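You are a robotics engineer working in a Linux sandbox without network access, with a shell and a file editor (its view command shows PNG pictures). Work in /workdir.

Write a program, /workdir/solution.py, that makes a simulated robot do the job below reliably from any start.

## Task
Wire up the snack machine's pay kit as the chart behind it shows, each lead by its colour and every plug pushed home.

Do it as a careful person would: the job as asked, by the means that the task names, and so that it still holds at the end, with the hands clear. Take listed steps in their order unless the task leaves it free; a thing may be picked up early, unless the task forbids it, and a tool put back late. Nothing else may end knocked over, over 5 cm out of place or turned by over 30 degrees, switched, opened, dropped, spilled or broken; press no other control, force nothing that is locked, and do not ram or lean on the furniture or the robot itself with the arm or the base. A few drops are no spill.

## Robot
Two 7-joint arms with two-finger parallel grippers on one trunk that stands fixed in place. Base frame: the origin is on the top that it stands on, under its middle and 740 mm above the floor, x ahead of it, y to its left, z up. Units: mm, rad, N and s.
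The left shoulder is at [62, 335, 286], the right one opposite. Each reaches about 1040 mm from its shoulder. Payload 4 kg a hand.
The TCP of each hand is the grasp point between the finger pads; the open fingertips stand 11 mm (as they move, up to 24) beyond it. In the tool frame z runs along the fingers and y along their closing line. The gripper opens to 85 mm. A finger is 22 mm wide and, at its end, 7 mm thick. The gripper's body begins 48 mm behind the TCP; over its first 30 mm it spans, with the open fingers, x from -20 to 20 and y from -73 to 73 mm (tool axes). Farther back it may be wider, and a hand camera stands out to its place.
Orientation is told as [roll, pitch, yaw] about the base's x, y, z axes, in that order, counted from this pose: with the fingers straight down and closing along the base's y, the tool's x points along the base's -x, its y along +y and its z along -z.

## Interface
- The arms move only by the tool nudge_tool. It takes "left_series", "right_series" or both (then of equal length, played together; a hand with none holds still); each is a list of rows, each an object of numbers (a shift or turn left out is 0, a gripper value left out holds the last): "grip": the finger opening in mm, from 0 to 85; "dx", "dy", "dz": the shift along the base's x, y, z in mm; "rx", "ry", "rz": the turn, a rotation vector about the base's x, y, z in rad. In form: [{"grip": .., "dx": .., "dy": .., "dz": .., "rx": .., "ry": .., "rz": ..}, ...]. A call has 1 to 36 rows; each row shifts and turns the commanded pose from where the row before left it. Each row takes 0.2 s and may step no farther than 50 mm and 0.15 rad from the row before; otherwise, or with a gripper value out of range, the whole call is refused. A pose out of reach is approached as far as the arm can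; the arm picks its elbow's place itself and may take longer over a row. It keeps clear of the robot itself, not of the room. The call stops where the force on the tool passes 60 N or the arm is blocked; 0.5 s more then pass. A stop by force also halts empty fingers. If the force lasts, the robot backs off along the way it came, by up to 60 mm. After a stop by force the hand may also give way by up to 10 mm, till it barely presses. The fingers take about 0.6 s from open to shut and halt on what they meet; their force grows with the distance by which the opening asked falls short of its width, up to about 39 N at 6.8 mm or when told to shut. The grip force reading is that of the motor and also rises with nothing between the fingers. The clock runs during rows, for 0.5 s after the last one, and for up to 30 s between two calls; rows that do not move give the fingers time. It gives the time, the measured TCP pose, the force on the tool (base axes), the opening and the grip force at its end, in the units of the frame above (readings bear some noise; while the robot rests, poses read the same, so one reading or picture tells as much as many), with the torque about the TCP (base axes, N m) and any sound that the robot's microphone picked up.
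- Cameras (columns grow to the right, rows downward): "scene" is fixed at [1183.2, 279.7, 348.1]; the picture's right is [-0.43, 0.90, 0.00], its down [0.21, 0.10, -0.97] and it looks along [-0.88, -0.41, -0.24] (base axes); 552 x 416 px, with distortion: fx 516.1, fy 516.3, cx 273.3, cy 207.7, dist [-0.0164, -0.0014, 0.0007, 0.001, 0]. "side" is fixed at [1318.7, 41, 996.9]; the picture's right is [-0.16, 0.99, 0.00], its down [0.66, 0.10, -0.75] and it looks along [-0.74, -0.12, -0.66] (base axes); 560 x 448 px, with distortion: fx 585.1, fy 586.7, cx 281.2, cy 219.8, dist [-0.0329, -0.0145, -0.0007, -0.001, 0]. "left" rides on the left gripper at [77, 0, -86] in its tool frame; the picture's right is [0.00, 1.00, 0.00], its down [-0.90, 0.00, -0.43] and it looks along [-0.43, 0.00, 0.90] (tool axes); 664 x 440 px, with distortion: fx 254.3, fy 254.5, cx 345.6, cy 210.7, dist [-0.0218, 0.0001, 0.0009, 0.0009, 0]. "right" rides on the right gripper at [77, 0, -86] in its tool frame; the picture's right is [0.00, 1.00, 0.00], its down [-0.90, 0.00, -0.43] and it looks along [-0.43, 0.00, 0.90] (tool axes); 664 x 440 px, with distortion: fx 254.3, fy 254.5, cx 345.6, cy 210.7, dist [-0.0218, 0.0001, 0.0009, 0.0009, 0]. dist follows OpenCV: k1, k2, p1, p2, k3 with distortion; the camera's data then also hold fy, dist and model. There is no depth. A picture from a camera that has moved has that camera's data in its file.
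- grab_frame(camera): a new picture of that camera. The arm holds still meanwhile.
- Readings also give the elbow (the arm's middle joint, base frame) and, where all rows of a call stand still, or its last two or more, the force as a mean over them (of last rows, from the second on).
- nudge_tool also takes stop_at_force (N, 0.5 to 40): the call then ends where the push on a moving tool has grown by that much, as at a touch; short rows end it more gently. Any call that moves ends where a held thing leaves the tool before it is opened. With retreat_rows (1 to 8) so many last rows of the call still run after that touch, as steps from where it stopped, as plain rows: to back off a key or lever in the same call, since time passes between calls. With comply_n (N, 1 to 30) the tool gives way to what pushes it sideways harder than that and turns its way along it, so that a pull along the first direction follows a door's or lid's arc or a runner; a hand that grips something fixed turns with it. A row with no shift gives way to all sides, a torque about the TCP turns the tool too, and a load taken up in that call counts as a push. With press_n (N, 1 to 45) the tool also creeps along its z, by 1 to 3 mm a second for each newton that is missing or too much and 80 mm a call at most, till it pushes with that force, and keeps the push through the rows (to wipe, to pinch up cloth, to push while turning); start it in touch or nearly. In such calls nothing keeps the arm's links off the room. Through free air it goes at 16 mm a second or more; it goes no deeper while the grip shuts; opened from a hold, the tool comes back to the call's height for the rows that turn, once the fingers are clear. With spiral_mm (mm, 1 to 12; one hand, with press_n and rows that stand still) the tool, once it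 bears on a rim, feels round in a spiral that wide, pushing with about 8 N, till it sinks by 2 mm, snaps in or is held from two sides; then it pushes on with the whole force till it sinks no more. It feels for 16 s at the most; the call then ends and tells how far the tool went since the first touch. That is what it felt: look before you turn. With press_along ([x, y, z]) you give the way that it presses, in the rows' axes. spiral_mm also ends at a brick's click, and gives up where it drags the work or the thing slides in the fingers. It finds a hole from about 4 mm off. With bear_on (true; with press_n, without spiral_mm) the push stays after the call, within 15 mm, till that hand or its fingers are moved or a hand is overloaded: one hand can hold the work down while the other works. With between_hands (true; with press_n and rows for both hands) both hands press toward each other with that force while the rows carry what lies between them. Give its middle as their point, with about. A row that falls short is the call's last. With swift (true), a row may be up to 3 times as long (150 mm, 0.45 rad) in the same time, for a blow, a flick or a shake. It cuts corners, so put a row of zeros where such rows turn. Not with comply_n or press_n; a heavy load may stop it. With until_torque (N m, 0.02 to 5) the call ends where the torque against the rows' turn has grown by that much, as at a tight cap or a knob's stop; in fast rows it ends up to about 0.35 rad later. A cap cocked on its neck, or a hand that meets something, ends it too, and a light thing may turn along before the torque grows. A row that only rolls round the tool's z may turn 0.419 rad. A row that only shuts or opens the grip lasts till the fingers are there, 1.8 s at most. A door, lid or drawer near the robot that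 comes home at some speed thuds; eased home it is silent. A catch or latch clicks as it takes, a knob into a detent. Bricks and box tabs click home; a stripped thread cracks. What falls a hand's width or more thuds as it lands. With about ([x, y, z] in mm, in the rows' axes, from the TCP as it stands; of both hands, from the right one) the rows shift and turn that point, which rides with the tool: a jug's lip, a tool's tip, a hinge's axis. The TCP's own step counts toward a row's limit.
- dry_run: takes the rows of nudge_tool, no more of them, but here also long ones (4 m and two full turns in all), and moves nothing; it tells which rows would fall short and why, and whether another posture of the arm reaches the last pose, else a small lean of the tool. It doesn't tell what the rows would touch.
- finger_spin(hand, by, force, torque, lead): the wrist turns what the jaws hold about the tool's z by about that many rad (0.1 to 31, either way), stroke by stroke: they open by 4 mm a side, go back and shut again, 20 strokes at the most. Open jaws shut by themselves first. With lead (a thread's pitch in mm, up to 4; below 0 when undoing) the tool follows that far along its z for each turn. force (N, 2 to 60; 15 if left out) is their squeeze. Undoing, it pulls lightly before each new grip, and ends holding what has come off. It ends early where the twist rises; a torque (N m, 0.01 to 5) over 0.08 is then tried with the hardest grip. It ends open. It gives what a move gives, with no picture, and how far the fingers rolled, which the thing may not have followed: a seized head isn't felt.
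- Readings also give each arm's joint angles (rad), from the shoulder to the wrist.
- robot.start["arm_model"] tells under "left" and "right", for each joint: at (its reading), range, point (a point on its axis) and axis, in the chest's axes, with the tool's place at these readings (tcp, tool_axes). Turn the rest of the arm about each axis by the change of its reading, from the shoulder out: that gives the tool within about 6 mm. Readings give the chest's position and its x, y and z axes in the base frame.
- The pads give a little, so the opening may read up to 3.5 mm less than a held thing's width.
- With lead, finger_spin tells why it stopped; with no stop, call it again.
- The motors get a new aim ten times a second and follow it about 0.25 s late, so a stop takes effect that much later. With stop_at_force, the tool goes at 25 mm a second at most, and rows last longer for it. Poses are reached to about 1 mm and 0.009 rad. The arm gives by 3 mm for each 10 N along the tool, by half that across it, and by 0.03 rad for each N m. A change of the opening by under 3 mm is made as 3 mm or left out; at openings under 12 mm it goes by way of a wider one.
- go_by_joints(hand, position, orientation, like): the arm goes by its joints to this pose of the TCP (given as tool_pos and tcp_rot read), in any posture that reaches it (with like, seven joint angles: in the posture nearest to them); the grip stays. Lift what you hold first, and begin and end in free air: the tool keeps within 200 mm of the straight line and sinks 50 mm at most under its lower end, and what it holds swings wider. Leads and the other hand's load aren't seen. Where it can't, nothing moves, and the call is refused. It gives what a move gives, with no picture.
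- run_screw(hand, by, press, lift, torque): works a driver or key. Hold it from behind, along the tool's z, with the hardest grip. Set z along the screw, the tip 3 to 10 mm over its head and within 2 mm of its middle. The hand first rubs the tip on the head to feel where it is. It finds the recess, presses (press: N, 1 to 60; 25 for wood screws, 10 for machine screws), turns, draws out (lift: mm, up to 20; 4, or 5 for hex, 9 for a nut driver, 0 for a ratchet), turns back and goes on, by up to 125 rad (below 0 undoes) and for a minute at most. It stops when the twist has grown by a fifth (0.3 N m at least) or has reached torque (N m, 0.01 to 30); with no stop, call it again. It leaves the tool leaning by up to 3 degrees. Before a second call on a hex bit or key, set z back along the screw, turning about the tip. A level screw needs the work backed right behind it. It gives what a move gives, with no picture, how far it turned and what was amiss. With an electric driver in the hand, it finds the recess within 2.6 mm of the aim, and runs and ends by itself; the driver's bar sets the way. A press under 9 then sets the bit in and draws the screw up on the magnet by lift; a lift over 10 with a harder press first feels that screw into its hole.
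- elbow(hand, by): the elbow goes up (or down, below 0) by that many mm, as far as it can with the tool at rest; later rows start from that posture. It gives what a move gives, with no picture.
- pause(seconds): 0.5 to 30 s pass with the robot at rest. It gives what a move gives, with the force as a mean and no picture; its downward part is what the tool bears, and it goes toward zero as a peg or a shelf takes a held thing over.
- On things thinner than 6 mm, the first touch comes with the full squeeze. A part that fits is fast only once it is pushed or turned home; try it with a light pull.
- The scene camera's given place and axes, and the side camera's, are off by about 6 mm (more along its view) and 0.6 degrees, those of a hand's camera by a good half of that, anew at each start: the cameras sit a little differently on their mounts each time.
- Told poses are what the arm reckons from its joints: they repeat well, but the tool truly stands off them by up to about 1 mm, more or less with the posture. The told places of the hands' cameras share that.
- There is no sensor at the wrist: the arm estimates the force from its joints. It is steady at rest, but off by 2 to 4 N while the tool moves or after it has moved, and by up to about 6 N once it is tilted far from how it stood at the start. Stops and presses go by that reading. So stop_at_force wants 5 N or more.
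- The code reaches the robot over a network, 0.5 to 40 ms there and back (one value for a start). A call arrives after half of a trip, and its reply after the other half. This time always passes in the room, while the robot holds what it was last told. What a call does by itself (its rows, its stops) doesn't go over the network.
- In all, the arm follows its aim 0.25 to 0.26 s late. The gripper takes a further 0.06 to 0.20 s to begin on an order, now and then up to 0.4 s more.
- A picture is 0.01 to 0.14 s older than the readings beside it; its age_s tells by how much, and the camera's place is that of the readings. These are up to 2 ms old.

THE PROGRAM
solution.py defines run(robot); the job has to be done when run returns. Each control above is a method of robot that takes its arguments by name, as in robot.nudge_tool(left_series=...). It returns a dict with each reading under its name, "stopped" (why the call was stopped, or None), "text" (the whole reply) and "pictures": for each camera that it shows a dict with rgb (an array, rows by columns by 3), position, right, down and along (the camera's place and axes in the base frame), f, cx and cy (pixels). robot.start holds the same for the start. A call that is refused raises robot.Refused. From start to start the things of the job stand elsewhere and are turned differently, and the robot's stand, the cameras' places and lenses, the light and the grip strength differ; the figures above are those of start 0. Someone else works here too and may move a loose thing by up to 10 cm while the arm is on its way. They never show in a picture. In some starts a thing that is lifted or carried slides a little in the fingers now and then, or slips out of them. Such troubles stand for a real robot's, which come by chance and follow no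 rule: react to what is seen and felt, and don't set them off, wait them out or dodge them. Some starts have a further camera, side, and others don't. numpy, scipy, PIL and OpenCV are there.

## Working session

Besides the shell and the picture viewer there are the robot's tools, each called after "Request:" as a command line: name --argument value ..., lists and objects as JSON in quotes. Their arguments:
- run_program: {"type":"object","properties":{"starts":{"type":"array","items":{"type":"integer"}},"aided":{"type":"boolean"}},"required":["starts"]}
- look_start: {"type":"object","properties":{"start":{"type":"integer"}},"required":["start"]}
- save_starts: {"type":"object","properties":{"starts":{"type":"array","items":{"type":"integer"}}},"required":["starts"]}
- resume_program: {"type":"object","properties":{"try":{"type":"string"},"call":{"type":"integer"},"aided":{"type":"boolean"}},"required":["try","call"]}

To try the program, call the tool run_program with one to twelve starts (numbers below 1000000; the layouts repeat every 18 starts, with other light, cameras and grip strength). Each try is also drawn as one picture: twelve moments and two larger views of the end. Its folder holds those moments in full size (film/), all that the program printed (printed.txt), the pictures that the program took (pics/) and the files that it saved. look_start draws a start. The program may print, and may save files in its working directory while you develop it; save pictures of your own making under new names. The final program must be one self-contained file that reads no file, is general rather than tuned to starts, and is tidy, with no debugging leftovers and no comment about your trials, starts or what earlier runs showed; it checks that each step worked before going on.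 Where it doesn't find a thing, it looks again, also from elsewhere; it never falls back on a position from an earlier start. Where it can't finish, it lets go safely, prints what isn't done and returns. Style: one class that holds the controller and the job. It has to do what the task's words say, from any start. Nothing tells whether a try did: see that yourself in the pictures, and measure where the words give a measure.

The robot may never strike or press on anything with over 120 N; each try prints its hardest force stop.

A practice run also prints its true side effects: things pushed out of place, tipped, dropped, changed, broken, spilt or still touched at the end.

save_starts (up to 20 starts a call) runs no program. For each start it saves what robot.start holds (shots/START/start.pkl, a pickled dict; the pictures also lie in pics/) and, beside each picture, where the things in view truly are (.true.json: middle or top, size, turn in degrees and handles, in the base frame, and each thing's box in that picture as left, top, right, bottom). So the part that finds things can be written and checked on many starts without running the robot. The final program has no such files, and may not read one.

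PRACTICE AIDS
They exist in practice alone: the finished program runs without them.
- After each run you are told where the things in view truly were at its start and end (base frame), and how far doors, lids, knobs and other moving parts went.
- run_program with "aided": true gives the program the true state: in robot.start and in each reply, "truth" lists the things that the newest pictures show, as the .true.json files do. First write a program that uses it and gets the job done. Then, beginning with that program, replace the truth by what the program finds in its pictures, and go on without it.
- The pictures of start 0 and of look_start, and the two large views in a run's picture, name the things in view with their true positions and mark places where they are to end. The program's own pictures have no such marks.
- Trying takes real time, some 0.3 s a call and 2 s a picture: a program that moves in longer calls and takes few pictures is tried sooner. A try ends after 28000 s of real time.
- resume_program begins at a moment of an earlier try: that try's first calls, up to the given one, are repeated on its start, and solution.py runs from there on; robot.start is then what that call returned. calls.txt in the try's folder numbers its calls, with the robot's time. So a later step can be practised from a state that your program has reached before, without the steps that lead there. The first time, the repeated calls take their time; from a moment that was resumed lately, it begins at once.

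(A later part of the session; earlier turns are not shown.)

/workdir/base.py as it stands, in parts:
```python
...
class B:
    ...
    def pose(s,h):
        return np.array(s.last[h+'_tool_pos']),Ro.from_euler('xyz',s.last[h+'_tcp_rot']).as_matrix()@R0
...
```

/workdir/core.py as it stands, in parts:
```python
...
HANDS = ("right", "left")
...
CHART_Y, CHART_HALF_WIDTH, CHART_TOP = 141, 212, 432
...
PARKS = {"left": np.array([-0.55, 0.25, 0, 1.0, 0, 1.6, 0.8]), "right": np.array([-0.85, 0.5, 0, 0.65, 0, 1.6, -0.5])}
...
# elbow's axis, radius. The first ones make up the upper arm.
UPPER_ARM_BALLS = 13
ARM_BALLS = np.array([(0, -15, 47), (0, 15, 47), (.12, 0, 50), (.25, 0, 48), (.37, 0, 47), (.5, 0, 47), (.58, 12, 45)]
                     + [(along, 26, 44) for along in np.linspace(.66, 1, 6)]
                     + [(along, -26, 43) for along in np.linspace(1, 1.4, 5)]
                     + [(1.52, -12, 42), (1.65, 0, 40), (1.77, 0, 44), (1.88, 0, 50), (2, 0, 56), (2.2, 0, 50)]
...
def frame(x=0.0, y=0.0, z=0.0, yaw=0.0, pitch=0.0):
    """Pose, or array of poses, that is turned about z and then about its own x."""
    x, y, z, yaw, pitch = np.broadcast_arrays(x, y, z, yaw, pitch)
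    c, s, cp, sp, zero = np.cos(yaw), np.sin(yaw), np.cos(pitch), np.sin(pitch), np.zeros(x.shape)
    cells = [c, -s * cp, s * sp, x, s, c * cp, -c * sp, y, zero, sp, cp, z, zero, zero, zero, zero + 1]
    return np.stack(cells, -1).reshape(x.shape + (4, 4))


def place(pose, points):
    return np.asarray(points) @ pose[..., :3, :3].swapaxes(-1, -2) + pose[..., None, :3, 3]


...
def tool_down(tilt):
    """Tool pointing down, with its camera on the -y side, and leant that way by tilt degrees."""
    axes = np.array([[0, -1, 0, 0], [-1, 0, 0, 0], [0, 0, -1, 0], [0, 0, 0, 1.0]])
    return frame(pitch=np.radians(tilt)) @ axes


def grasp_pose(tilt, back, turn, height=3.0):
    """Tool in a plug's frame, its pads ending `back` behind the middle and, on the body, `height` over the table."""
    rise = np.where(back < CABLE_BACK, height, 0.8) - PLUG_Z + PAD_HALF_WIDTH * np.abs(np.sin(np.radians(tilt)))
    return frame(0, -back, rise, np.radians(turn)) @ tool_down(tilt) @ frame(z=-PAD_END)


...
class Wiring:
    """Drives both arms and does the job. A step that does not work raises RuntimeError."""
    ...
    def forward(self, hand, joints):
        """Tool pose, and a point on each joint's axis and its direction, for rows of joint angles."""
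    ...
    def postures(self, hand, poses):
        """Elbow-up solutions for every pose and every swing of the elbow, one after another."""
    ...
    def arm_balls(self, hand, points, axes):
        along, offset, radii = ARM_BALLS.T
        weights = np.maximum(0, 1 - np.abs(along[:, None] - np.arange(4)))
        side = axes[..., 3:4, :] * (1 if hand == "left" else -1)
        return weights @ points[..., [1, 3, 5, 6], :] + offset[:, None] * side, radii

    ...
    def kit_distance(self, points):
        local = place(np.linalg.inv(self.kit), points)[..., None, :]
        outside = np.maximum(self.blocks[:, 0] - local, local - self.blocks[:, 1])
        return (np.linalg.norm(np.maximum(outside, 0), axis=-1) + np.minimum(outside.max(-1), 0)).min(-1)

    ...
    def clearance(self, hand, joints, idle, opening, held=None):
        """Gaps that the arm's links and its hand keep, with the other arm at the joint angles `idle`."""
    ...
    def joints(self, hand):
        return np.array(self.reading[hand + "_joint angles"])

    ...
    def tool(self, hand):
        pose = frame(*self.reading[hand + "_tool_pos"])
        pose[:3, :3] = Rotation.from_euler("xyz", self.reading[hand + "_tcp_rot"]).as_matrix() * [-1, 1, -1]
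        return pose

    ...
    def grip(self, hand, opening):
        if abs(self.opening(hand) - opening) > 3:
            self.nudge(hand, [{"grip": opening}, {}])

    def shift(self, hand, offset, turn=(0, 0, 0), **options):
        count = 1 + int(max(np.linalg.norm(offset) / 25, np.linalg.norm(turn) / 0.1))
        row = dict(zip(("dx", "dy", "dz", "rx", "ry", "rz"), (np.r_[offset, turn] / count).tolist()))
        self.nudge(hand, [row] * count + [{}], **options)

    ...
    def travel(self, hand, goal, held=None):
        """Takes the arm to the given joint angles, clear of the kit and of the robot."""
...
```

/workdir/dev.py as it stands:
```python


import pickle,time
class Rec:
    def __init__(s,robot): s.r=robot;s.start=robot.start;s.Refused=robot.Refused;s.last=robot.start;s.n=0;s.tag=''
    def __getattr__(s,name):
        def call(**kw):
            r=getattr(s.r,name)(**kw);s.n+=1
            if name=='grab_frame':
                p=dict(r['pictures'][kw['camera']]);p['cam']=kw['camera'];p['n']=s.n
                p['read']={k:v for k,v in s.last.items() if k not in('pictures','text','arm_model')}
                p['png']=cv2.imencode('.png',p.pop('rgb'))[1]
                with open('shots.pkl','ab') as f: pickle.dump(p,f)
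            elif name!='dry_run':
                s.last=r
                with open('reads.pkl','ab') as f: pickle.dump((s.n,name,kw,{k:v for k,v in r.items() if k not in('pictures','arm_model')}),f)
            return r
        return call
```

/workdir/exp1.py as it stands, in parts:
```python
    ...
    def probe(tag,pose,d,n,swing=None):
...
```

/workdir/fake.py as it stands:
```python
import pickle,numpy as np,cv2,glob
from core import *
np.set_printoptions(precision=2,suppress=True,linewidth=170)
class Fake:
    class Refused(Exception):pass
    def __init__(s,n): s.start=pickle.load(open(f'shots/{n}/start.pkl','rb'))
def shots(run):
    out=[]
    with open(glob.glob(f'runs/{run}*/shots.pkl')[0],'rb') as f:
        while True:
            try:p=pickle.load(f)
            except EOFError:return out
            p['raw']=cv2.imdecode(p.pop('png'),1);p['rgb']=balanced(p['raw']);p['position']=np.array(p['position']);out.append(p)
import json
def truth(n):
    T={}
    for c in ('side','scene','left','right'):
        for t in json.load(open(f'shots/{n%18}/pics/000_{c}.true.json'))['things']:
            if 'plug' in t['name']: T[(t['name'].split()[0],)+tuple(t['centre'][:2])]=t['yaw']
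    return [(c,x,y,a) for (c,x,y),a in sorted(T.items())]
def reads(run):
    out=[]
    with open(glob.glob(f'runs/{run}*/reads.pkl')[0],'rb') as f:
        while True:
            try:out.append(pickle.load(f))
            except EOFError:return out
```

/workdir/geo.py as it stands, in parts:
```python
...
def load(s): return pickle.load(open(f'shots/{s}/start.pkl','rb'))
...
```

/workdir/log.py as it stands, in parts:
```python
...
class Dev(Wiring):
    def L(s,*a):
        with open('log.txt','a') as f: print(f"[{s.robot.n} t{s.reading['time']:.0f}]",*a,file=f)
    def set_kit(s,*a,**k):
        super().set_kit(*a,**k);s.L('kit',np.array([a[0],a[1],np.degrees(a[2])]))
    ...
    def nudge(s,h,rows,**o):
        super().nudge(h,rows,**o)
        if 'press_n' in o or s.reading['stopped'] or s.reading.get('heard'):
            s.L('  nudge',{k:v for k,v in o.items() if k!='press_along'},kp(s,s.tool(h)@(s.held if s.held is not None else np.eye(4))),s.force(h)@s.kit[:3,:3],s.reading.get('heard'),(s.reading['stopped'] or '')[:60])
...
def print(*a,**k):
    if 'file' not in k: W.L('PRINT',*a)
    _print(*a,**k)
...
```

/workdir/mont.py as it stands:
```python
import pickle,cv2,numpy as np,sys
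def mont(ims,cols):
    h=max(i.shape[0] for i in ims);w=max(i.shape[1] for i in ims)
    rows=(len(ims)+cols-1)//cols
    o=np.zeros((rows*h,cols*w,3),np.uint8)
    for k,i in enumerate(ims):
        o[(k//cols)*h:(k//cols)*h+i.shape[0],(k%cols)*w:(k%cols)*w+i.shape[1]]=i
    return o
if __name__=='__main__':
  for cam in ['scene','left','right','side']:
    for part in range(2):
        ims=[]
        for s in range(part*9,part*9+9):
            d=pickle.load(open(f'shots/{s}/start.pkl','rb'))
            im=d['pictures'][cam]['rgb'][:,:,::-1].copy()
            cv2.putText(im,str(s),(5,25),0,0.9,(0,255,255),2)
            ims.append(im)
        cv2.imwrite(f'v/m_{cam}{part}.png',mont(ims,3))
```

View /workdir/v/a.png

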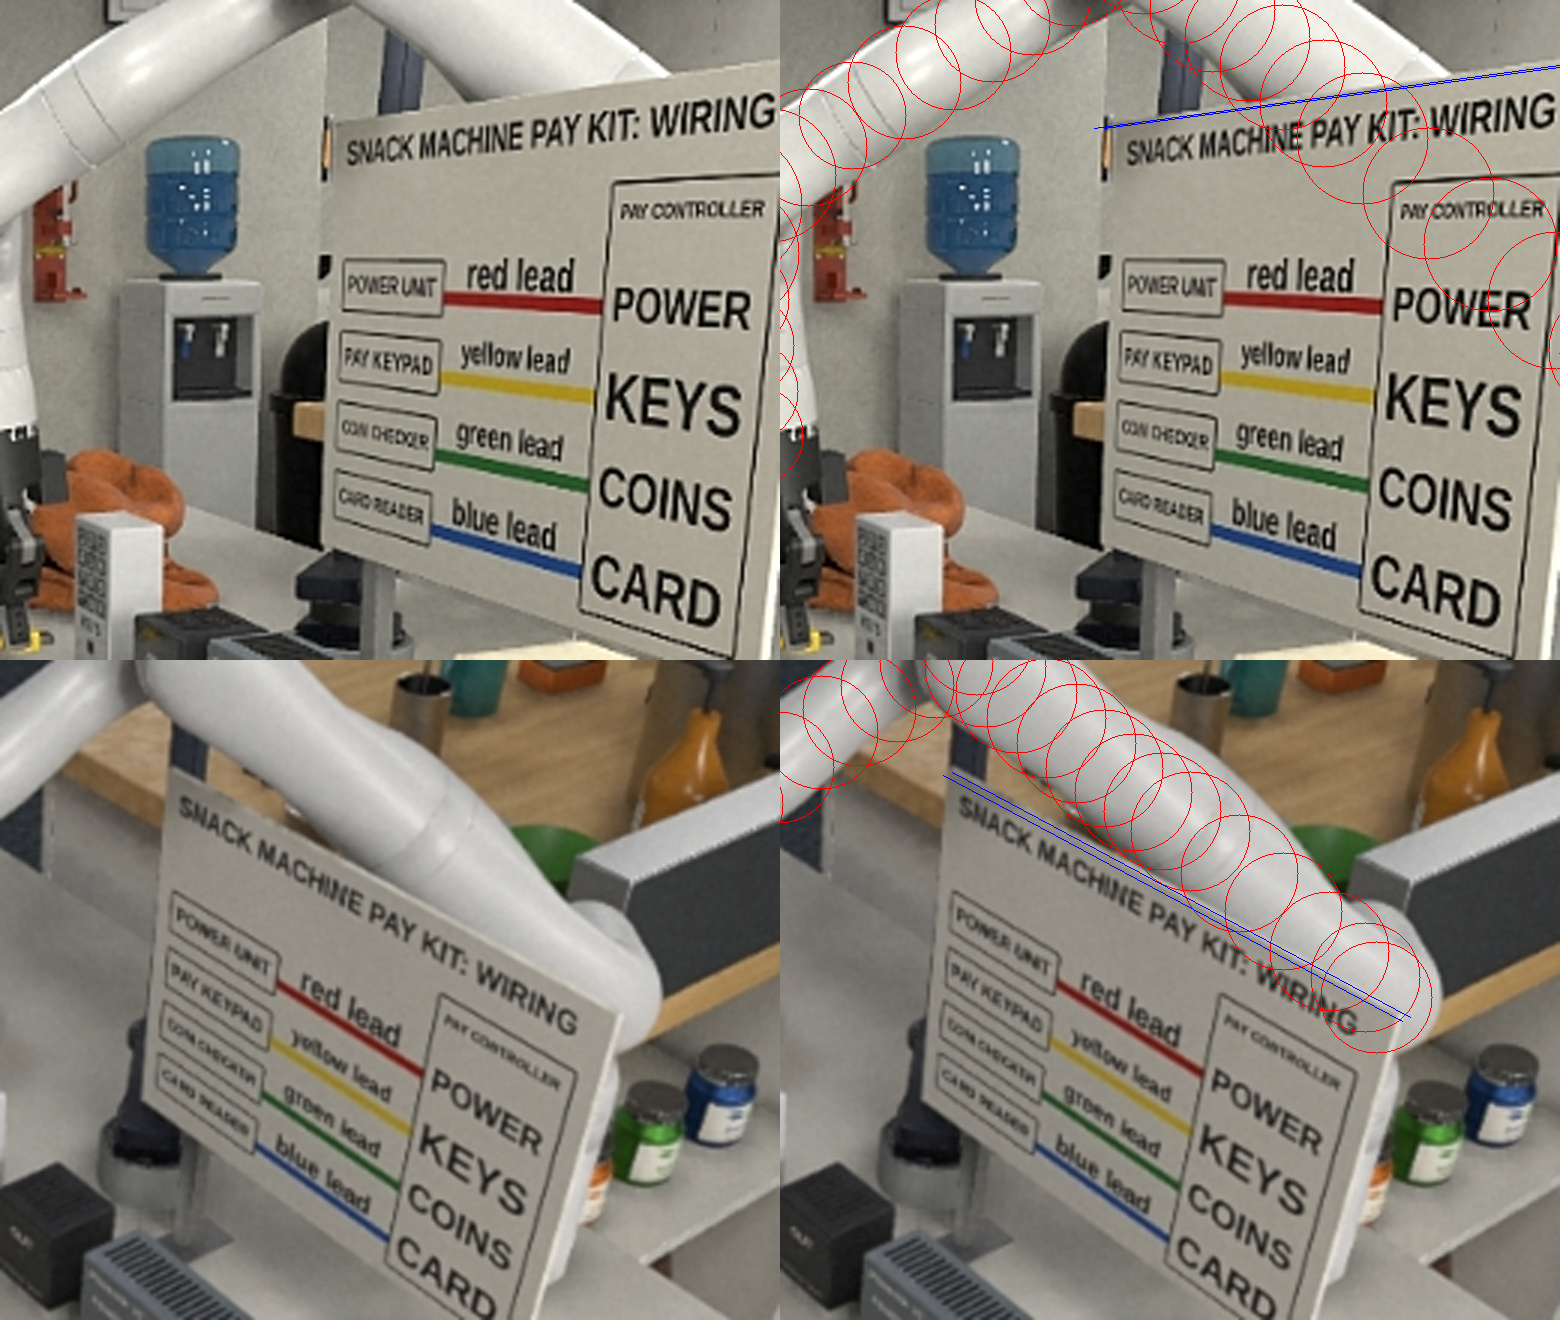

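```bash
cd /workdir && cat > exp.py <<'EOF'
def run(robot):
    global W
    W=w=Dev(Rec(robot));h='left';out=[]
    for hand in HANDS: w.shift(hand, [0, 0, max(0, CHART_TOP + 35 - w.tool(hand)[2, 3])])
    for hand in HANDS: w.travel(hand, PARKS[hand])
    near=abs(robot.start['left_tool_pos'][0]-453.9)<1
    k=(310.21,36.57,45.127) if near else (448.38,177.04,45.04)
    w.set_kit(k[0],k[1],np.radians(k[2]));w.grip(h,17)
    P=lambda x,y,z,t,yaw=0:w.kit@frame(x,y,z,yaw)@tool_down(t)@frame(z=-23.7)
    def chartgap(q):
        t,p,a=w.forward(h,q);L,r=w.arm_balls(h,p,a);return (w.kit_distance(L)-r)[...,:20].min(-1)
    for x in((-280,-150,0,310) if near else (-100,60,190,310)):
        for si in (4,5,6,7,8):
            ys=np.arange(-200,-30,4.);q,ok=w.postures(h,P(x,ys,50,5));q,ok=q[si::11],ok[si::11]
            good=ok&(chartgap(q)>-8)
            if not good.any() or not ok[good.argmax()-1] or good.argmax()==0:continue
            y=ys[good.argmax()];zs=np.arange(50,200,4.);q,ok=w.postures(h,P(x,y,zs,5));q,ok=q[si::11],ok[si::11]
            good=ok&(np.min(w.clearance(h,q,PARKS['right'],17),0)>11)
            if not good.any():continue
            q0=q[good.argmax()]
            try:w.travel(h,q0)
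            except RuntimeError as e: print(x,si,e);continue
            T=w.tool(h);qs=[];hit=False
            while w.tool(h)[2,3]>55 and len(qs)<40:
                w.nudge(h,[{'dz':-4},{}]);qs.append(w.joints(h))
                if 'leant' in w.reading['text'] and len(qs)>1 and chartgap(qs[-2])-chartgap(qs[-1])<0.3 or w.reading['stopped']:hit=True;break
            print(x,y,si,hit,chartgap(np.array(qs[-3:])),[k for k in w.reading if 'leant' in k])
            out.append((hit,np.array(qs),w.kit));pickle.dump(out,open('probe.pkl','wb'))
            w.shift(h,[0,0,T[2,3]-w.tool(h)[2,3]])
EOF
cat core.py dev.py log.py exp.py > solution.py; python3 -c "
import pickle
for s in (0,7): print(pickle.load(open(f'shots/{s}/start.pkl','rb'))['left_tool_pos'])"
```

```text
[453.9, 76.9, 338.8]
[458.0, 292.9, 387.8]
```

Request:
run_program --starts '[0,7]'

```text
start 0: the program ran to its end; ended at 269 s after 244 calls; force stops 0; side effects: none; picture: runs/015_start0/film.png
truly, at the start (base frame, mm): red lead middle [354.0, -280.0, 5.0]; red plug middle [245.0, -209.0, 8.0], turned 25.0 degrees; red plug middle [372.0, -150.0, 8.0], turned 24.0 degrees; yellow lead middle [345.0, -260.0, 3.0]; yellow plug middle [154.0, -187.0, 8.0], turned 28.0 degrees; yellow plug middle [410.0, -59.0, 8.0], turned 23.0 degrees; green lead middle [631.0, -60.0, 3.0]; green plug middle [580.0, 63.0, 8.0], turned 53.0 degrees; green plug middle [501.0, -52.0, 8.0], turned 55.0 degrees; blue lead middle [529.0, -24.0, 3.0]; blue plug middle [526.0, 181.0, 8.0], turned 44.0 degrees; blue plug middle [324.0, -14.0, 8.0], turned 42.0 degrees
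truly, at the end (base frame, mm): red lead middle [354.0, -280.0, 5.0]; red plug middle [245.0, -209.0, 8.0], turned 25.0 degrees; red plug middle [372.0, -150.0, 8.0], turned 24.0 degrees; yellow lead middle [345.0, -260.0, 3.0]; yellow plug middle [154.0, -187.0, 8.0], turned 28.0 degrees; yellow plug middle [410.0, -59.0, 8.0], turned 23.0 degrees; green lead middle [631.0, -60.0, 3.0]; green plug middle [580.0, 63.0, 8.0], turned 53.0 degrees; green plug middle [501.0, -52.0, 8.0], turned 55.0 degrees; blue lead middle [529.0, -24.0, 3.0]; blue plug middle [526.0, 181.0, 8.0], turned 44.0 degrees; blue plug middle [324.0, -14.0, 8.0], turned 42.0 degrees
-280 -68.0 4 True [4.98 3.65 3.78] ['the left upper arm leant on something, up to 22 N']
-280 -108.0 5 True [4.72 3.7  3.7 ] ['the left upper arm leant on something, up to 18 N']
-280 -128.0 6 True [5.54 4.12 3.96] ['the left upper arm leant on something, up to 16 N']
-150 -120.0 4 True [3.38 2.03 2.07] ['the left upper arm leant on something, up to 19 N']
-150 -148.0 5 True [2.5  1.96 1.92] ['the left upper arm leant on something, up to 24 N']
-150 -164.0 6 True [2.66 1.86 1.83] ['the left upper arm leant on something, up to 22 N']
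-150 -168.0 7 True [2.98 2.1  2.05] ['the left upper arm leant on something, up to 19 N']
-150 -156.0 8 True [-1.48 -2.84 -2.88] ['the left upper arm leant on something, up to 20 N']
0 -156.0 4 True [3.18 1.28 1.28] ['the left upper arm leant on something, up to 11 N']
0 -176.0 5 True [3.45 1.54 1.26] ['the left upper arm leant on something, up to 7 N']
0 -180.0 6 True [3.36 1.99 1.95] ['the left upper arm leant on something, up to 17 N']
0 -176.0 7 True [3.29 1.84 1.8 ] ['the left upper arm leant on something, up to 13 N']
0 -156.0 8 True [2.1  1.72 1.65] ['the left upper arm leant on something, up to 18 N']
310 -148.0 4 False [-11.51 -13.55 -15.7 ] []
310 -148.0 5 True [-6.15 -7.02 -7.02] ['the left upper arm leant on something, up to 16 N']
310 -140.0 6 True [-2.58 -3.46 -3.48] ['the left upper arm leant on something, up to 13 N']
310 -116.0 7 True [ 0.68 -0.18 -0.21] ['the left upper arm leant on something, up to 19 N']
310 -56.0 8 True [4.59 2.87 2.59] ['the left upper arm leant on something, up to 13 N']

start 7: the program ran to its end; ended at 309 s after 289 calls; force stops 0; side effects: none; picture: runs/015_start7/film.png
truly, at the start (base frame, mm): red lead middle [473.0, -49.0, 3.0]; red plug middle [344.0, -29.0, 8.0], turned 49.0 degrees; red plug middle [436.0, 77.0, 8.0], turned 49.0 degrees; yellow lead middle [517.0, -113.0, 3.0]; yellow plug middle [334.0, -94.0, 8.0], turned 48.0 degrees; yellow plug middle [523.0, 112.0, 8.0], turned 48.0 degrees; green lead middle [716.0, 204.0, 3.0]; green plug middle [641.0, 313.0, 8.0], turned 67.0 degrees; green plug middle [586.0, 185.0, 8.0], turned 67.0 degrees; blue lead middle [783.0, 80.0, -5.0]; blue plug middle [759.0, 282.0, 8.0], turned 50.0 degrees; blue plug middle [579.0, 68.0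, 8.0], turned 50.0 degrees
truly, at the end (base frame, mm): red lead middle [473.0, -49.0, 3.0]; red plug middle [344.0, -29.0, 8.0], turned 49.0 degrees; red plug middle [436.0, 77.0, 8.0], turned 49.0 degrees; yellow lead middle [517.0, -113.0, 3.0]; yellow plug middle [334.0, -94.0, 8.0], turned 48.0 degrees; yellow plug middle [523.0, 112.0, 8.0], turned 48.0 degrees; green lead middle [716.0, 204.0, 3.0]; green plug middle [641.0, 313.0, 8.0], turned 67.0 degrees; green plug middle [586.0, 185.0, 8.0], turned 67.0 degrees; blue lead middle [783.0, 80.0, -5.0]; blue plug middle [759.0, 282.0, 8.0], turned 50.0 degrees; blue plug middle [579.0, 68.0, 8.0], turned 50.0 degrees
-100 -168.0 4 True [ 0.46 -0.03  0.01] ['the left upper arm leant on something, up to 37 N']
-100 -180.0 5 True [-0.14 -0.7  -0.7 ] ['the left upper arm leant on something, up to 22 N']
-100 -180.0 6 True [ 0.54 -0.03 -0.08] ['the left upper arm leant on something, up to 27 N']
-100 -168.0 7 True [3.04 1.63 1.6 ] ['the left upper arm leant on something, up to 10 N']
-100 -136.0 8 True [2.58 1.44 1.33] ['the left upper arm leant on something, up to 24 N']
60 -160.0 4 True [-5.65 -6.76 -6.71] ['the left upper arm leant on something, up to 19 N']
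60 -164.0 5 True [-2.95 -3.84 -3.84] ['the left upper arm leant on something, up to 13 N']
60 -156.0 6 True [-1.26 -1.83 -1.96] ['the left upper arm leant on something, up to 19 N']
60 -132.0 7 True [ 0.92 -0.33 -0.4 ] ['the left upper arm leant on something, up to 17 N']
60 -80.0 8 True [3.45 2.02 1.97] ['the left upper arm leant on something, up to 20 N']
190 -124.0 4 True [-0.83 -2.64 -2.64] ['the left upper arm leant on something, up to 13 N']
190 -124.0 5 True [-13.98 -14.3  -14.26] ['the left upper arm leant on something, up to 30 N']
190 -112.0 6 True [-12.06 -12.37 -12.22] ['the left upper arm leant on something, up to 27 N']
190 -84.0 7 True [-6.58 -7.82 -7.74] ['the left upper arm leant on something, up to 16 N']
310 -64.0 4 True [1.66 1.04 1.07] ['the left upper arm leant on something, up to 14 N']
310 -60.0 5 True [2.46 1.56 1.56] ['the left upper arm leant on something, up to 7 N']
310 -48.0 6 True [-0.56 -0.94 -1.14] ['the left upper arm leant on something, up to 10 N']
```

```bash
cd /workdir && cat > armfit.py <<'EOF'
from fake import *
from scipy.optimize import least_squares
D=[]
for s in(0,7):
    w=Wiring(Fake(s))
    for hit,qs,K in pickle.load(open(f'runs/015_start{s}/probe.pkl','rb')):
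        q=qs[-1];t,p,a=w.forward('left',q);Ki=np.linalg.inv(K)
        sh,el=place(Ki,p[[1,3]]);ax=Ki[:3,:3]@a[3]
        D.append((hit,sh,el,ax,s,q))
w=Wiring(Fake(0));K=frame(310.21,36.57,0,np.radians(45.127));q=np.array(reads('014')[-1][3]['left_joint angles']);t,p,a=w.forward('left',q);Ki=np.linalg.inv(K)
D.append((True,*place(Ki,p[[1,3]]),Ki[:3,:3]@a[3],0,q))
hit=np.array([d[0] for d in D]);SH,EL,AX=(np.array([d[i] for d in D]) for i in(1,2,3))
def gaps(al,of,r,yb=149):
    c=SH[:,None]+al[None,:,None]*(EL-SH)[:,None]+of[None,:,None]*AX[:,None]
    o=np.maximum(np.array([-212,141,0])-c,c-np.array([212,yb,431.5]))
    return np.linalg.norm(np.maximum(o,0),axis=-1)-r
if __name__=='__main__':
  for knots in([.5,1],[.5,.75,1],[.5,.65,.8,1],[.5,.6,.7,.8,.9,1]):
    n=len(knots);al=np.linspace(.5,1,101)
    def res(x):
        g=gaps(al,np.interp(al,knots,x[:n]),np.interp(al,knots,x[n:])).min(1)
        return np.r_[np.where(hit,g,np.minimum(g,0)),0.02*np.diff(x[:n]),0.05*(x[n:]-44)]
    f=least_squares(res,np.r_[np.linspace(0,30,n),[44]*n]);x=f.x
    print(knots,x,res(x)[:len(D)].std());print(res(x)[:len(D)])
    print(al[gaps(al,np.interp(al,knots,x[:n]),np.interp(al,knots,x[n:])).argmin(1)])
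EOF
python3 armfit.py
```

```text
[0.5, 1] [42.66 -0.22 51.8  24.14] 4.271508118385042
[ -0.3    1.53   3.84  -2.31  -0.83   1.11   1.9   -0.09  -0.35  -0.16   1.38   2.58   2.82 -10.42  -4.01  -2.27   0.8    4.9   -0.37  -0.75   0.21   2.56   3.14  -3.27
  -2.22  -1.48   1.41   4.29   2.6  -10.09 -10.44  -5.99  10.02   5.56   0.52   4.16]
[0.62 0.64 0.67 0.61 0.62 0.64 0.68 0.72 0.64 0.63 0.63 0.65 0.67 0.76 0.72 0.7  0.68 0.67 0.66 0.65 0.64 0.64 0.65 0.72 0.7  0.68 0.66 0.66 0.8  0.77 0.74 0.71 0.9
 0.86 0.82 0.65]
[0.5, 0.75, 1] [-5.04 53.49 -9.2  53.11 38.14 40.04] 1.9734472876686513
[-0.06  0.44  1.76 -0.87 -0.3   0.61  2.06  3.48 -0.66 -0.66 -0.16  0.26  2.01 -5.97  2.98  1.82  0.74  0.4  -1.28 -1.56 -2.13 -1.36 -0.87 -1.43  0.8  -0.68 -1.38 -1.66
  0.7  -5.5   2.02  1.05  0.24  1.1   2.83  1.28]
[0.67 0.67 0.68 0.65 0.64 0.65 0.66 0.68 0.65 0.64 0.62 0.62 0.63 0.8  0.71 0.66 0.62 0.6  0.67 0.64 0.62 0.61 0.61 0.77 0.68 0.64 0.61 0.6  0.84 0.81 0.79 0.65 0.93
 0.9  0.87 0.68]
[0.5, 0.65, 0.8, 1] [-14.47  28.02  63.85 -63.58  38.41  44.52  37.57  38.36] 1.188759642657542
[ 0.3   0.47  1.31 -0.47 -0.14  0.4   1.31  2.31 -0.67 -0.41  0.62  0.88  1.59 -0.3   1.14  0.31  0.24  1.09 -1.77 -1.87 -1.26 -0.08  0.   -2.54 -0.57 -1.78 -0.96 -0.51
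  2.19 -1.71  0.67 -0.77 -0.91 -1.03  1.75  1.16]
[0.67 0.67 0.68 0.65 0.65 0.65 0.66 0.68 0.66 0.65 0.65 0.64 0.65 0.73 0.71 0.66 0.65 0.62 0.67 0.65 0.64 0.63 0.63 0.74 0.68 0.65 0.64 0.61 0.85 0.83 0.7  0.66 0.91
 0.9  0.88 0.69]
[0.5, 0.6, 0.7, 0.8, 0.9, 1] [16.56 16.56 40.06 53.76 28.39 31.6  44.   44.92 43.16 29.54 46.25 42.47] 0.980989543964756
[ 0.09  0.21  0.81 -0.18  0.28  0.85  1.47  1.93 -0.49 -0.02  0.61  0.85  2.   -0.02  0.32  0.56  0.6   0.99 -2.04 -1.37 -1.41 -0.47 -0.21 -1.43 -1.09 -1.17 -0.99 -0.82
 -0.38  0.34 -0.23 -0.33 -0.01 -1.47  1.64  0.53]
[0.68 0.68 0.69 0.66 0.65 0.66 0.67 0.69 0.67 0.65 0.64 0.63 0.64 0.73 0.7  0.67 0.64 0.61 0.68 0.65 0.63 0.62 0.62 0.71 0.69 0.65 0.62 0.61 0.89 0.85 0.7  0.67 0.94
 0.9  0.9  0.69]
```

```bash
cd /workdir && cat > armfit2.py <<'EOF'
from armfit import *
S=np.array([d[4] for d in D])
def gaps2(al,of,r,dy):
    c=SH[:,None]+al[None,:,None]*(EL-SH)[:,None]+of[None,:,None]*AX[:,None];c[...,1]+=np.where(S==0,dy,-dy)[:,None]
    o=np.maximum(np.array([-212,141,0])-c,c-np.array([212,149,431.5]))
    return np.linalg.norm(np.maximum(o,0),axis=-1)-r
def model(x):
    l=np.linspace(0,1,40)
    return (np.r_[.5+l*(x[0]-.5),x[4]+l*(1-x[4])],np.r_[x[1]+l*(x[2]-x[1]),x[5]+l*(x[6]-x[5])],np.r_[[x[3]]*40,[x[7]]*40])
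def res(x):
    g=gaps2(*model(x),x[8]).min(1);return np.r_[np.where(hit,g,np.minimum(g,0)),0.01*(x[5]-x[6])]
for x0 in([.68,0,35,46,.9,30,30,44,0],[.68,20,25,46,.87,30,30,44,0],[.7,10,25,44,.92,30,30,44,0]):
    f=least_squares(res,x0,x_scale=[.01,1,1,1,.01,1,1,1,1]);np.set_printoptions(precision=3);print(f.x,res(f.x).std());np.set_printoptions(precision=1);print(res(f.x),gaps2(*model(f.x),f.x[8]).argmin(1))
EOF
python3 armfit2.py
```

```text
[  0.692 -11.031  37.411  43.5     0.871  23.57   13.502  42.497  -1.172] 0.487667440470461
[ 0.1 -0.1  0.1  0.1  0.3  0.6  0.6  0.7 -0.6 -0.1  0.3  0.3  1.   0.  -0.8 -0.9 -0.8 -0.4 -1.3 -0.2 -0.1  0.7  0.8  0.3 -0.6 -0.4 -0.2 -0.  -0.   0.   0.5  0.  -0.1
  0.2 -0.1 -0.   0.1] [36 36 38 32 31 32 34 38 34 30 28 27 29 39 39 34 28 23 38 32 27 25 26 39 39 32 26 23 40 40 39 34 62 47 40 39]
[  0.692 -11.031  37.411  43.5     0.871  23.57   13.502  42.497  -1.172] 0.48766744041847393
[ 0.1 -0.1  0.1  0.1  0.3  0.6  0.6  0.7 -0.6 -0.1  0.3  0.3  1.   0.  -0.8 -0.9 -0.8 -0.4 -1.3 -0.2 -0.1  0.7  0.8  0.3 -0.6 -0.4 -0.2 -0.  -0.   0.   0.5  0.  -0.1
  0.2 -0.1 -0.   0.1] [36 36 38 32 31 32 34 38 34 30 28 27 29 39 39 34 28 23 38 32 27 25 26 39 39 32 26 23 40 40 39 34 62 47 40 39]
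[  0.692 -11.03   37.41   43.5     0.87   23.533  12.81   42.424  -1.172] 0.4876567845340861
[ 0.1 -0.1  0.1  0.1  0.3  0.6  0.6  0.7 -0.6 -0.1  0.3  0.3  1.   0.  -0.8 -0.9 -0.8 -0.4 -1.3 -0.2 -0.1  0.7  0.8  0.3 -0.6 -0.4 -0.2 -0.   0.   0.   0.5  0.  -0.1
  0.2 -0.1 -0.   0.1] [36 36 38 32 31 32 34 38 34 30 28 27 29 39 39 34 28 23 38 32 27 25 26 39 39 32 26 23 40 40 39 34 62 48 40 39]
```

```bash
cd /workdir && python3 - <<'EOF'
s=open('core.py').read()
a=s.index("UPPER_ARM_BALLS = 13");b=s.index("                     + [(along, -26, 43)")
s=s[:a]+'''UPPER_ARM_BALLS = 19
ARM_BALLS = np.array([(0, -15, 47), (0, 15, 47), (.12, 0, 50), (.25, 0, 48), (.37, 0, 47), (.5, 0, 47)]
                     + list(np.linspace((.56, 4, 44), (.692, 37.4, 44), 6)) + list(np.linspace((.74, 28, 42), (1, 20, 44), 7))
'''+s[b:]
open('core.py','w').write(s)
EOF
cat > t4.py <<'EOF'
from fake import *
import core
core.SWINGS=np.linspace(-.6,1.2,37)
kits=pickle.load(open('kits2.pkl','rb'))
def best(w,pose,h='left'):
    q,ok=w.postures(h,pose[None]);t,p,a=w.forward(h,q);L,r=w.arm_balls(h,p,a)
    ch=(w.kit_distance(L)-r).min(-1);m=(np.hypot(L[...,0],L[...,1])-30-r).min(-1);g=w.clearance(h,q,PARKS['right'],17)
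    v=np.where(ok,g[0],-99);i=v.argmax();return f"{v[i]:.0f}(c{ch[i]:.0f} m{m[i]:.0f} h{g[1][i]:.0f} s{q[i,2]:.2f})"
for s,x in((0,-310),(14,-310),(2,-310),(9,-310),(0,310),(14,310),(5,190),(16,190),(17,190),(5,310),(16,310),(17,310)):
    w=Wiring(Fake(s));w.set_kit(*kits[s]);print(s,kits[s][:2],x)
    for t,b in((0,4),(0,10),(3,10),(5,4),(7,4),(10,10),(13,4)):
        if x==190 and t<5 or x!=190 and t>7: continue
        print('   ',t,b,*[best(w,w.kit@frame(x,y,z)@grasp_pose(t,b,0)) for y,z in((-14,40.3),(-28,40.3),(-40,40.3),(-52,40.3),(-52,60))])
EOF
python3 t4.py
```

```text
0 [310.2  36.6] -310
    0 4 19(c19 m24 h-9 s-0.20) 18(c18 m23 h1 s-0.15) 17(c17 m20 h3 s-0.10) 15(c15 m18 h6 s-0.05) 14(c15 m32 h23 s-0.15)
    0 10 20(c21 m20 h-5 s-0.15) 18(c19 m18 h3 s-0.10) 15(c18 m15 h3 s-0.05) 12(c12 m19 h11 s-0.05) 12(c20 m19 h26 s-0.05)
    3 10 18(c18 m19 h0 s-0.10) 15(c15 m17 h5 s-0.05) 13(c14 m13 h8 s0.00) 8(c11 m8 h17 s0.05) 11(c12 m25 h31 s-0.05)
    5 4 15(c15 m22 h-1 s-0.10) 13(c13 m19 h7 s-0.05) 11(c11 m14 h9 s0.00) 8(c8 m10 h17 s0.05) 12(c12 m18 h32 s0.00)
    7 4 13(c13 m18 h3 s-0.05) 11(c11 m14 h9 s0.00) 8(c8 m10 h12 s0.05) 5(c5 m7 h21 s0.10) 9(c9 m14 h35 s0.05)
14 [316.11  22.86] -310
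    0 4 21(c21 m29 h-9 s-0.20) 14(c15 m34 h1 s-0.20) 9(c14 m32 h2 s-0.15) 6(c17 m19 h6 s-0.05) 5(c28 m11 h23 s0.00)
    0 10 18(c19 m31 h-5 s-0.20) 11(c12 m37 h2 s-0.20) 8(c16 m26 h3 s-0.10) 6(c14 m22 h11 s-0.05) 4(c21 m21 h26 s-0.05)
    3 10 16(c20 m23 h0 s-0.10) 10(c21 m11 h5 s0.00) 7(c15 m15 h8 s0.00) 5(c9 m20 h17 s0.00) 4(c12 m27 h31 s-0.05)
    5 4 17(c17 m25 h-1 s-0.10) 11(c14 m21 h7 s-0.05) 7(c8 m26 h9 s-0.05) 6(c13 m6 h17 s0.10) 4(c20 m5 h32 s0.10)
    7 4 15(c15 m20 h3 s-0.05) 10(c12 m17 h9 s0.00) 7(c10 m14 h12 s0.05) 5(c7 m11 h21 s0.10) 4(c10 m17 h35 s0.05)
2 [305.41  48.89] -310
    0 4 19(c19 m20 h-9 s-0.20) 18(c18 m20 h1 s-0.15) 16(c16 m18 h3 s-0.10) 14(c15 m14 h6 s-0.05) 19(c19 m21 h23 s-0.10)
    0 10 17(c27 m17 h-5 s1.20) 15(c33 m15 h3 s1.20) 14(c14 m20 h3 s-0.10) 12(c12 m17 h11 s-0.05) 17(c17 m24 h26 s-0.10)
    3 10 17(c18 m17 h0 s-0.10) 14(c15 m14 h5 s-0.05) 11(c13 m11 h8 s0.00) 8(c8 m15 h17 s0.00) 15(c15 m15 h31 s0.00)
    5 4 15(c15 m19 h-1 s-0.10) 13(c13 m17 h7 s-0.05) 11(c11 m13 h9 s0.00) 8(c8 m8 h17 s0.05) 13(c13 m17 h32 s0.00)
    7 4 13(c13 m16 h3 s-0.05) 11(c11 m13 h9 s0.00) 8(c8 m8 h12 s0.05) 4(c5 m4 h21 s0.10) 10(c10 m12 h35 s0.05)
9 [320.13  43.06] -310
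    0 4 23(c25 m23 h-9 s-0.15) 21(c25 m21 h1 s-0.10) 20(c20 m26 h3 s-0.10) 18(c18 m23 h6 s-0.05) 22(c22 m30 h23 s-0.10)
    0 10 24(c24 m26 h-5 s-0.15) 22(c22 m24 h3 s-0.10) 21(c21 m21 h3 s-0.05) 17(c19 m17 h11 s0.00) 23(c23 m24 h26 s-0.05)
    3 10 21(c21 m25 h0 s-0.10) 18(c18 m23 h5 s-0.05) 16(c16 m18 h8 s0.00) 14(c14 m14 h17 s0.05) 18(c18 m22 h31 s0.00)
    5 4 19(c22 m19 h-1 s-0.05) 16(c19 m16 h7 s0.00) 14(c14 m20 h9 s0.00) 11(c11 m16 h17 s0.05) 16(c19 m16 h32 s0.05)
    7 4 16(c16 m24 h3 s-0.05) 13(c13 m20 h9 s0.00) 11(c11 m16 h12 s0.05) 8(c8 m12 h21 s0.10) 12(c12 m20 h35 s0.05)
0 [310.2  36.6] 310
    0 4 35(c35 m249 h-2 s0.25) 39(c39 m249 h8 s-0.45) 45(c45 m249 h13 s0.25) 52(c52 m249 h14 s0.05) 68(c68 m249 h33 s-0.05)
    0 10 37(c37 m249 h2 s0.30) 42(c42 m249 h12 s0.35) 48(c48 m249 h13 s0.15) 56(c56 m249 h17 s-0.35) 71(c71 m249 h35 s-0.30)
    3 10 40(c40 m250 h7 s-0.55) 47(c47 m249 h15 s0.05) 54(c54 m249 h17 s-0.20) 62(c62 m250 h24 s-0.60) 71(c71 m250 h40 s-0.60)
    5 4 40(c40 m250 h4 s-0.60) 47(c47 m249 h16 s-0.20) 54(c54 m249 h18 s-0.20) 62(c62 m250 h24 s-0.60) 67(c67 m250 h41 s-0.60)
    7 4 42(c42 m249 h6 s0.05) 50(c50 m250 h19 s-0.55) 57(c57 m250 h21 s-0.60) 54(c54 m250 h27 s-0.60) 59(c59 m250 h44 s-0.60)
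14 [316.11  22.86] 310
    0 4 35(c35 m249 h-2 s-0.15) 39(c39 m249 h8 s-0.05) 45(c45 m249 h12 s-0.30) 52(c52 m249 h14 s0.25) 68(c68 m249 h33 s0.10)
    0 10 37(c37 m249 h2 s0.05) 42(c42 m249 h12 s0.05) 48(c48 m249 h13 s0.05) 56(c56 m249 h17 s-0.45) 71(c71 m249 h35 s-0.10)
    3 10 40(c40 m250 h7 s-0.55) 47(c47 m249 h15 s0.00) 54(c54 m249 h17 s-0.10) 62(c62 m250 h24 s-0.45) 68(c68 m249 h40 s-0.40)
    5 4 40(c40 m249 h4 s-0.40) 47(c47 m250 h16 s-0.50) 54(c54 m249 h18 s-0.45) 62(c62 m250 h24 s-0.55) 68(c68 m250 h41 s-0.60)
    7 4 42(c42 m249 h6 s0.15) 50(c50 m249 h19 s-0.40) 57(c57 m250 h21 s-0.55) 58(c58 m250 h27 s-0.60) 63(c63 m250 h44 s-0.60)
5 [444.59 173.47] 190
    5 4 22(c22 m249 h-6 s0.20) 31(c31 m249 h-3 s0.25) 39(c39 m249 h1 s-0.15) 44(c44 m249 h13 s-0.40) 52(c52 m249 h23 s-0.40)
    7 4 25(c25 m249 h-2 s-0.45) 34(c34 m249 h-1 s0.15) 43(c43 m249 h6 s-0.35) 35(c35 m249 h17 s-0.40) 43(c43 m250 h27 s-0.45)
    10 10 34(c34 m249 h1 s-0.35) 35(c35 m249 h7 s-0.35) 26(c26 m249 h18 s-0.35) 16(c16 m249 h30 s-0.35) 24(c24 m249 h38 s-0.35)
    13 4 35(c35 m249 h2 s-0.35) 25(c25 m249 h8 s-0.35) 16(c16 m249 h19 s-0.35) 7(c7 m249 h30 s-0.30) 15(c15 m249 h39 s-0.20)
16 [453.48 183.89] 190
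    5 4 22(c22 m249 h-6 s-0.10) 31(c31 m249 h-3 s-0.40) 39(c39 m249 h1 s-0.30) 41(c41 m249 h13 s-0.40) 50(c50 m249 h23 s-0.40)
    7 4 25(c25 m249 h-2 s-0.50) 34(c34 m249 h-1 s-0.20) 41(c41 m249 h6 s-0.40) 32(c32 m249 h17 s-0.35) 40(c40 m249 h27 s-0.40)
    10 10 34(c34 m249 h1 s-0.45) 32(c32 m249 h7 s-0.45) 23(c23 m249 h18 s-0.30) 13(c13 m249 h30 s-0.30) 21(c21 m249 h38 s-0.35)
    13 4 33(c33 m249 h2 s-0.45) 22(c22 m249 h8 s-0.30) 13(c13 m249 h19 s-0.30) 3(c3 m249 h30 s-0.30) 11(c11 m249 h39 s-0.30)
17 [442.36 182.36] 190
    5 4 22(c22 m249 h-6 s-0.05) 31(c31 m249 h-3 s0.05) 39(c39 m249 h1 s-0.25) 43(c43 m249 h13 s-0.45) 51(c51 m249 h23 s-0.45)
    7 4 25(c25 m249 h-2 s-0.35) 34(c34 m249 h-1 s-0.15) 43(c43 m249 h6 s-0.45) 34(c34 m249 h17 s-0.40) 42(c42 m249 h27 s-0.45)
    10 10 34(c34 m249 h1 s-0.45) 34(c34 m249 h7 s-0.40) 25(c25 m249 h18 s-0.40) 16(c16 m249 h30 s-0.40) 24(c24 m249 h38 s-0.25)
    13 4 35(c35 m249 h2 s-0.40) 25(c25 m249 h8 s-0.40) 16(c16 m249 h19 s-0.35) 7(c7 m249 h30 s-0.20) 15(c15 m249 h39 s-0.25)
5 [444.59 173.47] 310
    0 4 34(c34 m249 h-2 s0.20) 31(c31 m249 h8 s0.10) 28(c28 m249 h13 s0.00) 22(c22 m249 h14 s-0.10) 30(c30 m249 h33 s-0.10)
    0 10 33(c33 m249 h2 s0.15) 30(c30 m249 h12 s0.05) 25(c25 m249 h13 s-0.05) 19(c19 m249 h17 s-0.15) 26(c26 m249 h35 s-0.15)
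    3 10 28(c28 m249 h7 s0.00) 23(c23 m249 h15 s-0.10) 15(c15 m249 h17 s-0.20) 5(c5 m249 h24 s-0.30) 13(c13 m249 h40 s-0.35)
    5 4 26(c26 m249 h4 s-0.05) 19(c19 m249 h16 s-0.15) 10(c10 m249 h18 s-0.25) -1(c-1 m249 h24 s-0.30) 7(c7 m249 h41 s-0.35)
    7 4 20(c20 m249 h6 s-0.15) 11(c11 m249 h19 s-0.25) -0(c-0 m249 h21 s-0.30) -13(c-13 m249 h27 s-0.15) -5(c-5 m249 h44 s-0.20)
16 [453.48 183.89] 310
    0 4 29(c29 m249 h-2 s0.20) 26(c26 m249 h8 s0.10) 21(c21 m249 h13 s0.00) 16(c16 m249 h14 s-0.10) 23(c23 m249 h33 s-0.10)
    0 10 28(c28 m249 h2 s0.15) 24(c24 m249 h12 s0.05) 19(c19 m249 h13 s-0.05) 11(c11 m249 h17 s-0.15) 19(c19 m249 h35 s-0.15)
    3 10 23(c23 m249 h7 s0.00) 16(c16 m249 h15 s-0.10) 7(c7 m249 h17 s-0.20) -3(c-3 m249 h24 s-0.25) 4(c4 m249 h40 s-0.30)
    5 4 20(c20 m249 h4 s-0.05) 12(c12 m249 h16 s-0.15) 3(c3 m249 h18 s-0.25) -9(c-9 m250 h24 s-0.45) -2(c-2 m249 h41 s-0.30)
    7 4 13(c13 m249 h6 s-0.15) 3(c3 m249 h19 s-0.25) -9(c-9 m250 h21 s-0.45) -18(c-18 m250 h27 s-0.55) -14(c-14 m251 h44 s-0.60)
17 [442.36 182.36] 310
    0 4 35(c35 m249 h-2 s0.15) 32(c32 m249 h8 s0.05) 29(c29 m249 h13 s-0.05) 23(c23 m249 h14 s-0.15) 30(c30 m249 h33 s-0.15)
    0 10 34(c34 m249 h2 s0.10) 31(c31 m249 h12 s0.00) 26(c26 m249 h13 s-0.10) 19(c19 m249 h17 s-0.20) 27(c27 m249 h35 s-0.20)
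    3 10 28(c28 m249 h7 s-0.05) 23(c23 m249 h15 s-0.15) 16(c16 m249 h17 s-0.25) 6(c6 m249 h24 s-0.35) 13(c13 m249 h40 s-0.40)
    5 4 26(c26 m249 h4 s-0.05) 20(c20 m249 h16 s-0.20) 11(c11 m249 h18 s-0.30) -0(c-0 m249 h24 s-0.35) 7(c7 m249 h41 s-0.40)
    7 4 21(c21 m249 h6 s-0.20) 11(c11 m249 h19 s-0.30) -0(c-0 m249 h21 s-0.35) -12(c-12 m249 h27 s-0.20) -5(c-5 m249 h44 s-0.25)
```

```bash
cd /workdir && cat > t4.py <<'EOF'
from fake import *
from mont import mont
S=shots('013');print([(p['n'],p['cam']) for p in S])
ims=[]
for p in S:
    if p['n'] in(37,41,64,68) or p['cam']=='left' and p['n']>30:
        ims.append(cv2.resize(p['raw'][150:440,200:490,::-1],None,fx=2.4,fy=2.4,interpolation=cv2.INTER_CUBIC))
cv2.imwrite('v/a.png',mont(ims,2))
EOF
python3 t4.py; python3 -c "
import json;print(json.load(open('/workdir/shots/0/pics/000_side.true.json'))['things'][:3])"
```

```text
[(7, 'scene'), (8, 'side'), (11, 'right'), (16, 'left'), (22, 'right'), (24, 'right'), (26, 'right'), (29, 'right'), (37, 'left'), (41, 'left'), (54, 'right'), (57, 'right'), (64, 'left'), (68, 'left')]
[{'name': 'red lead', 'centre': [354.0, -280.0, 5.0], 'corners': [[328.0, -340.0, 6.0], [420.0, -295.0, 6.0], [382.0, -171.0, 8.0], [255.0, -229.0, 8.0]], 'top_z': 8.0, 'box': [185, 222, 253, 270]}, {'name': 'red plug', 'centre': [245.0, -209.0, 8.0], 'size': [17.0, 15.0, 50.0], 'yaw': 25.0, 'tilt': 90, 'foot_top_z': [0.0, 15.0], 'box': [240, 216, 259, 226]}, {'name': 'red plug', 'centre': [372.0, -150.0, 8.0], 'size': [17.0, 15.0, 50.0], 'yaw': 24.0, 'tilt': 90, 'foot_top_z': [0.0, 15.0], 'box': [252, 254, 273, 265]}]
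```

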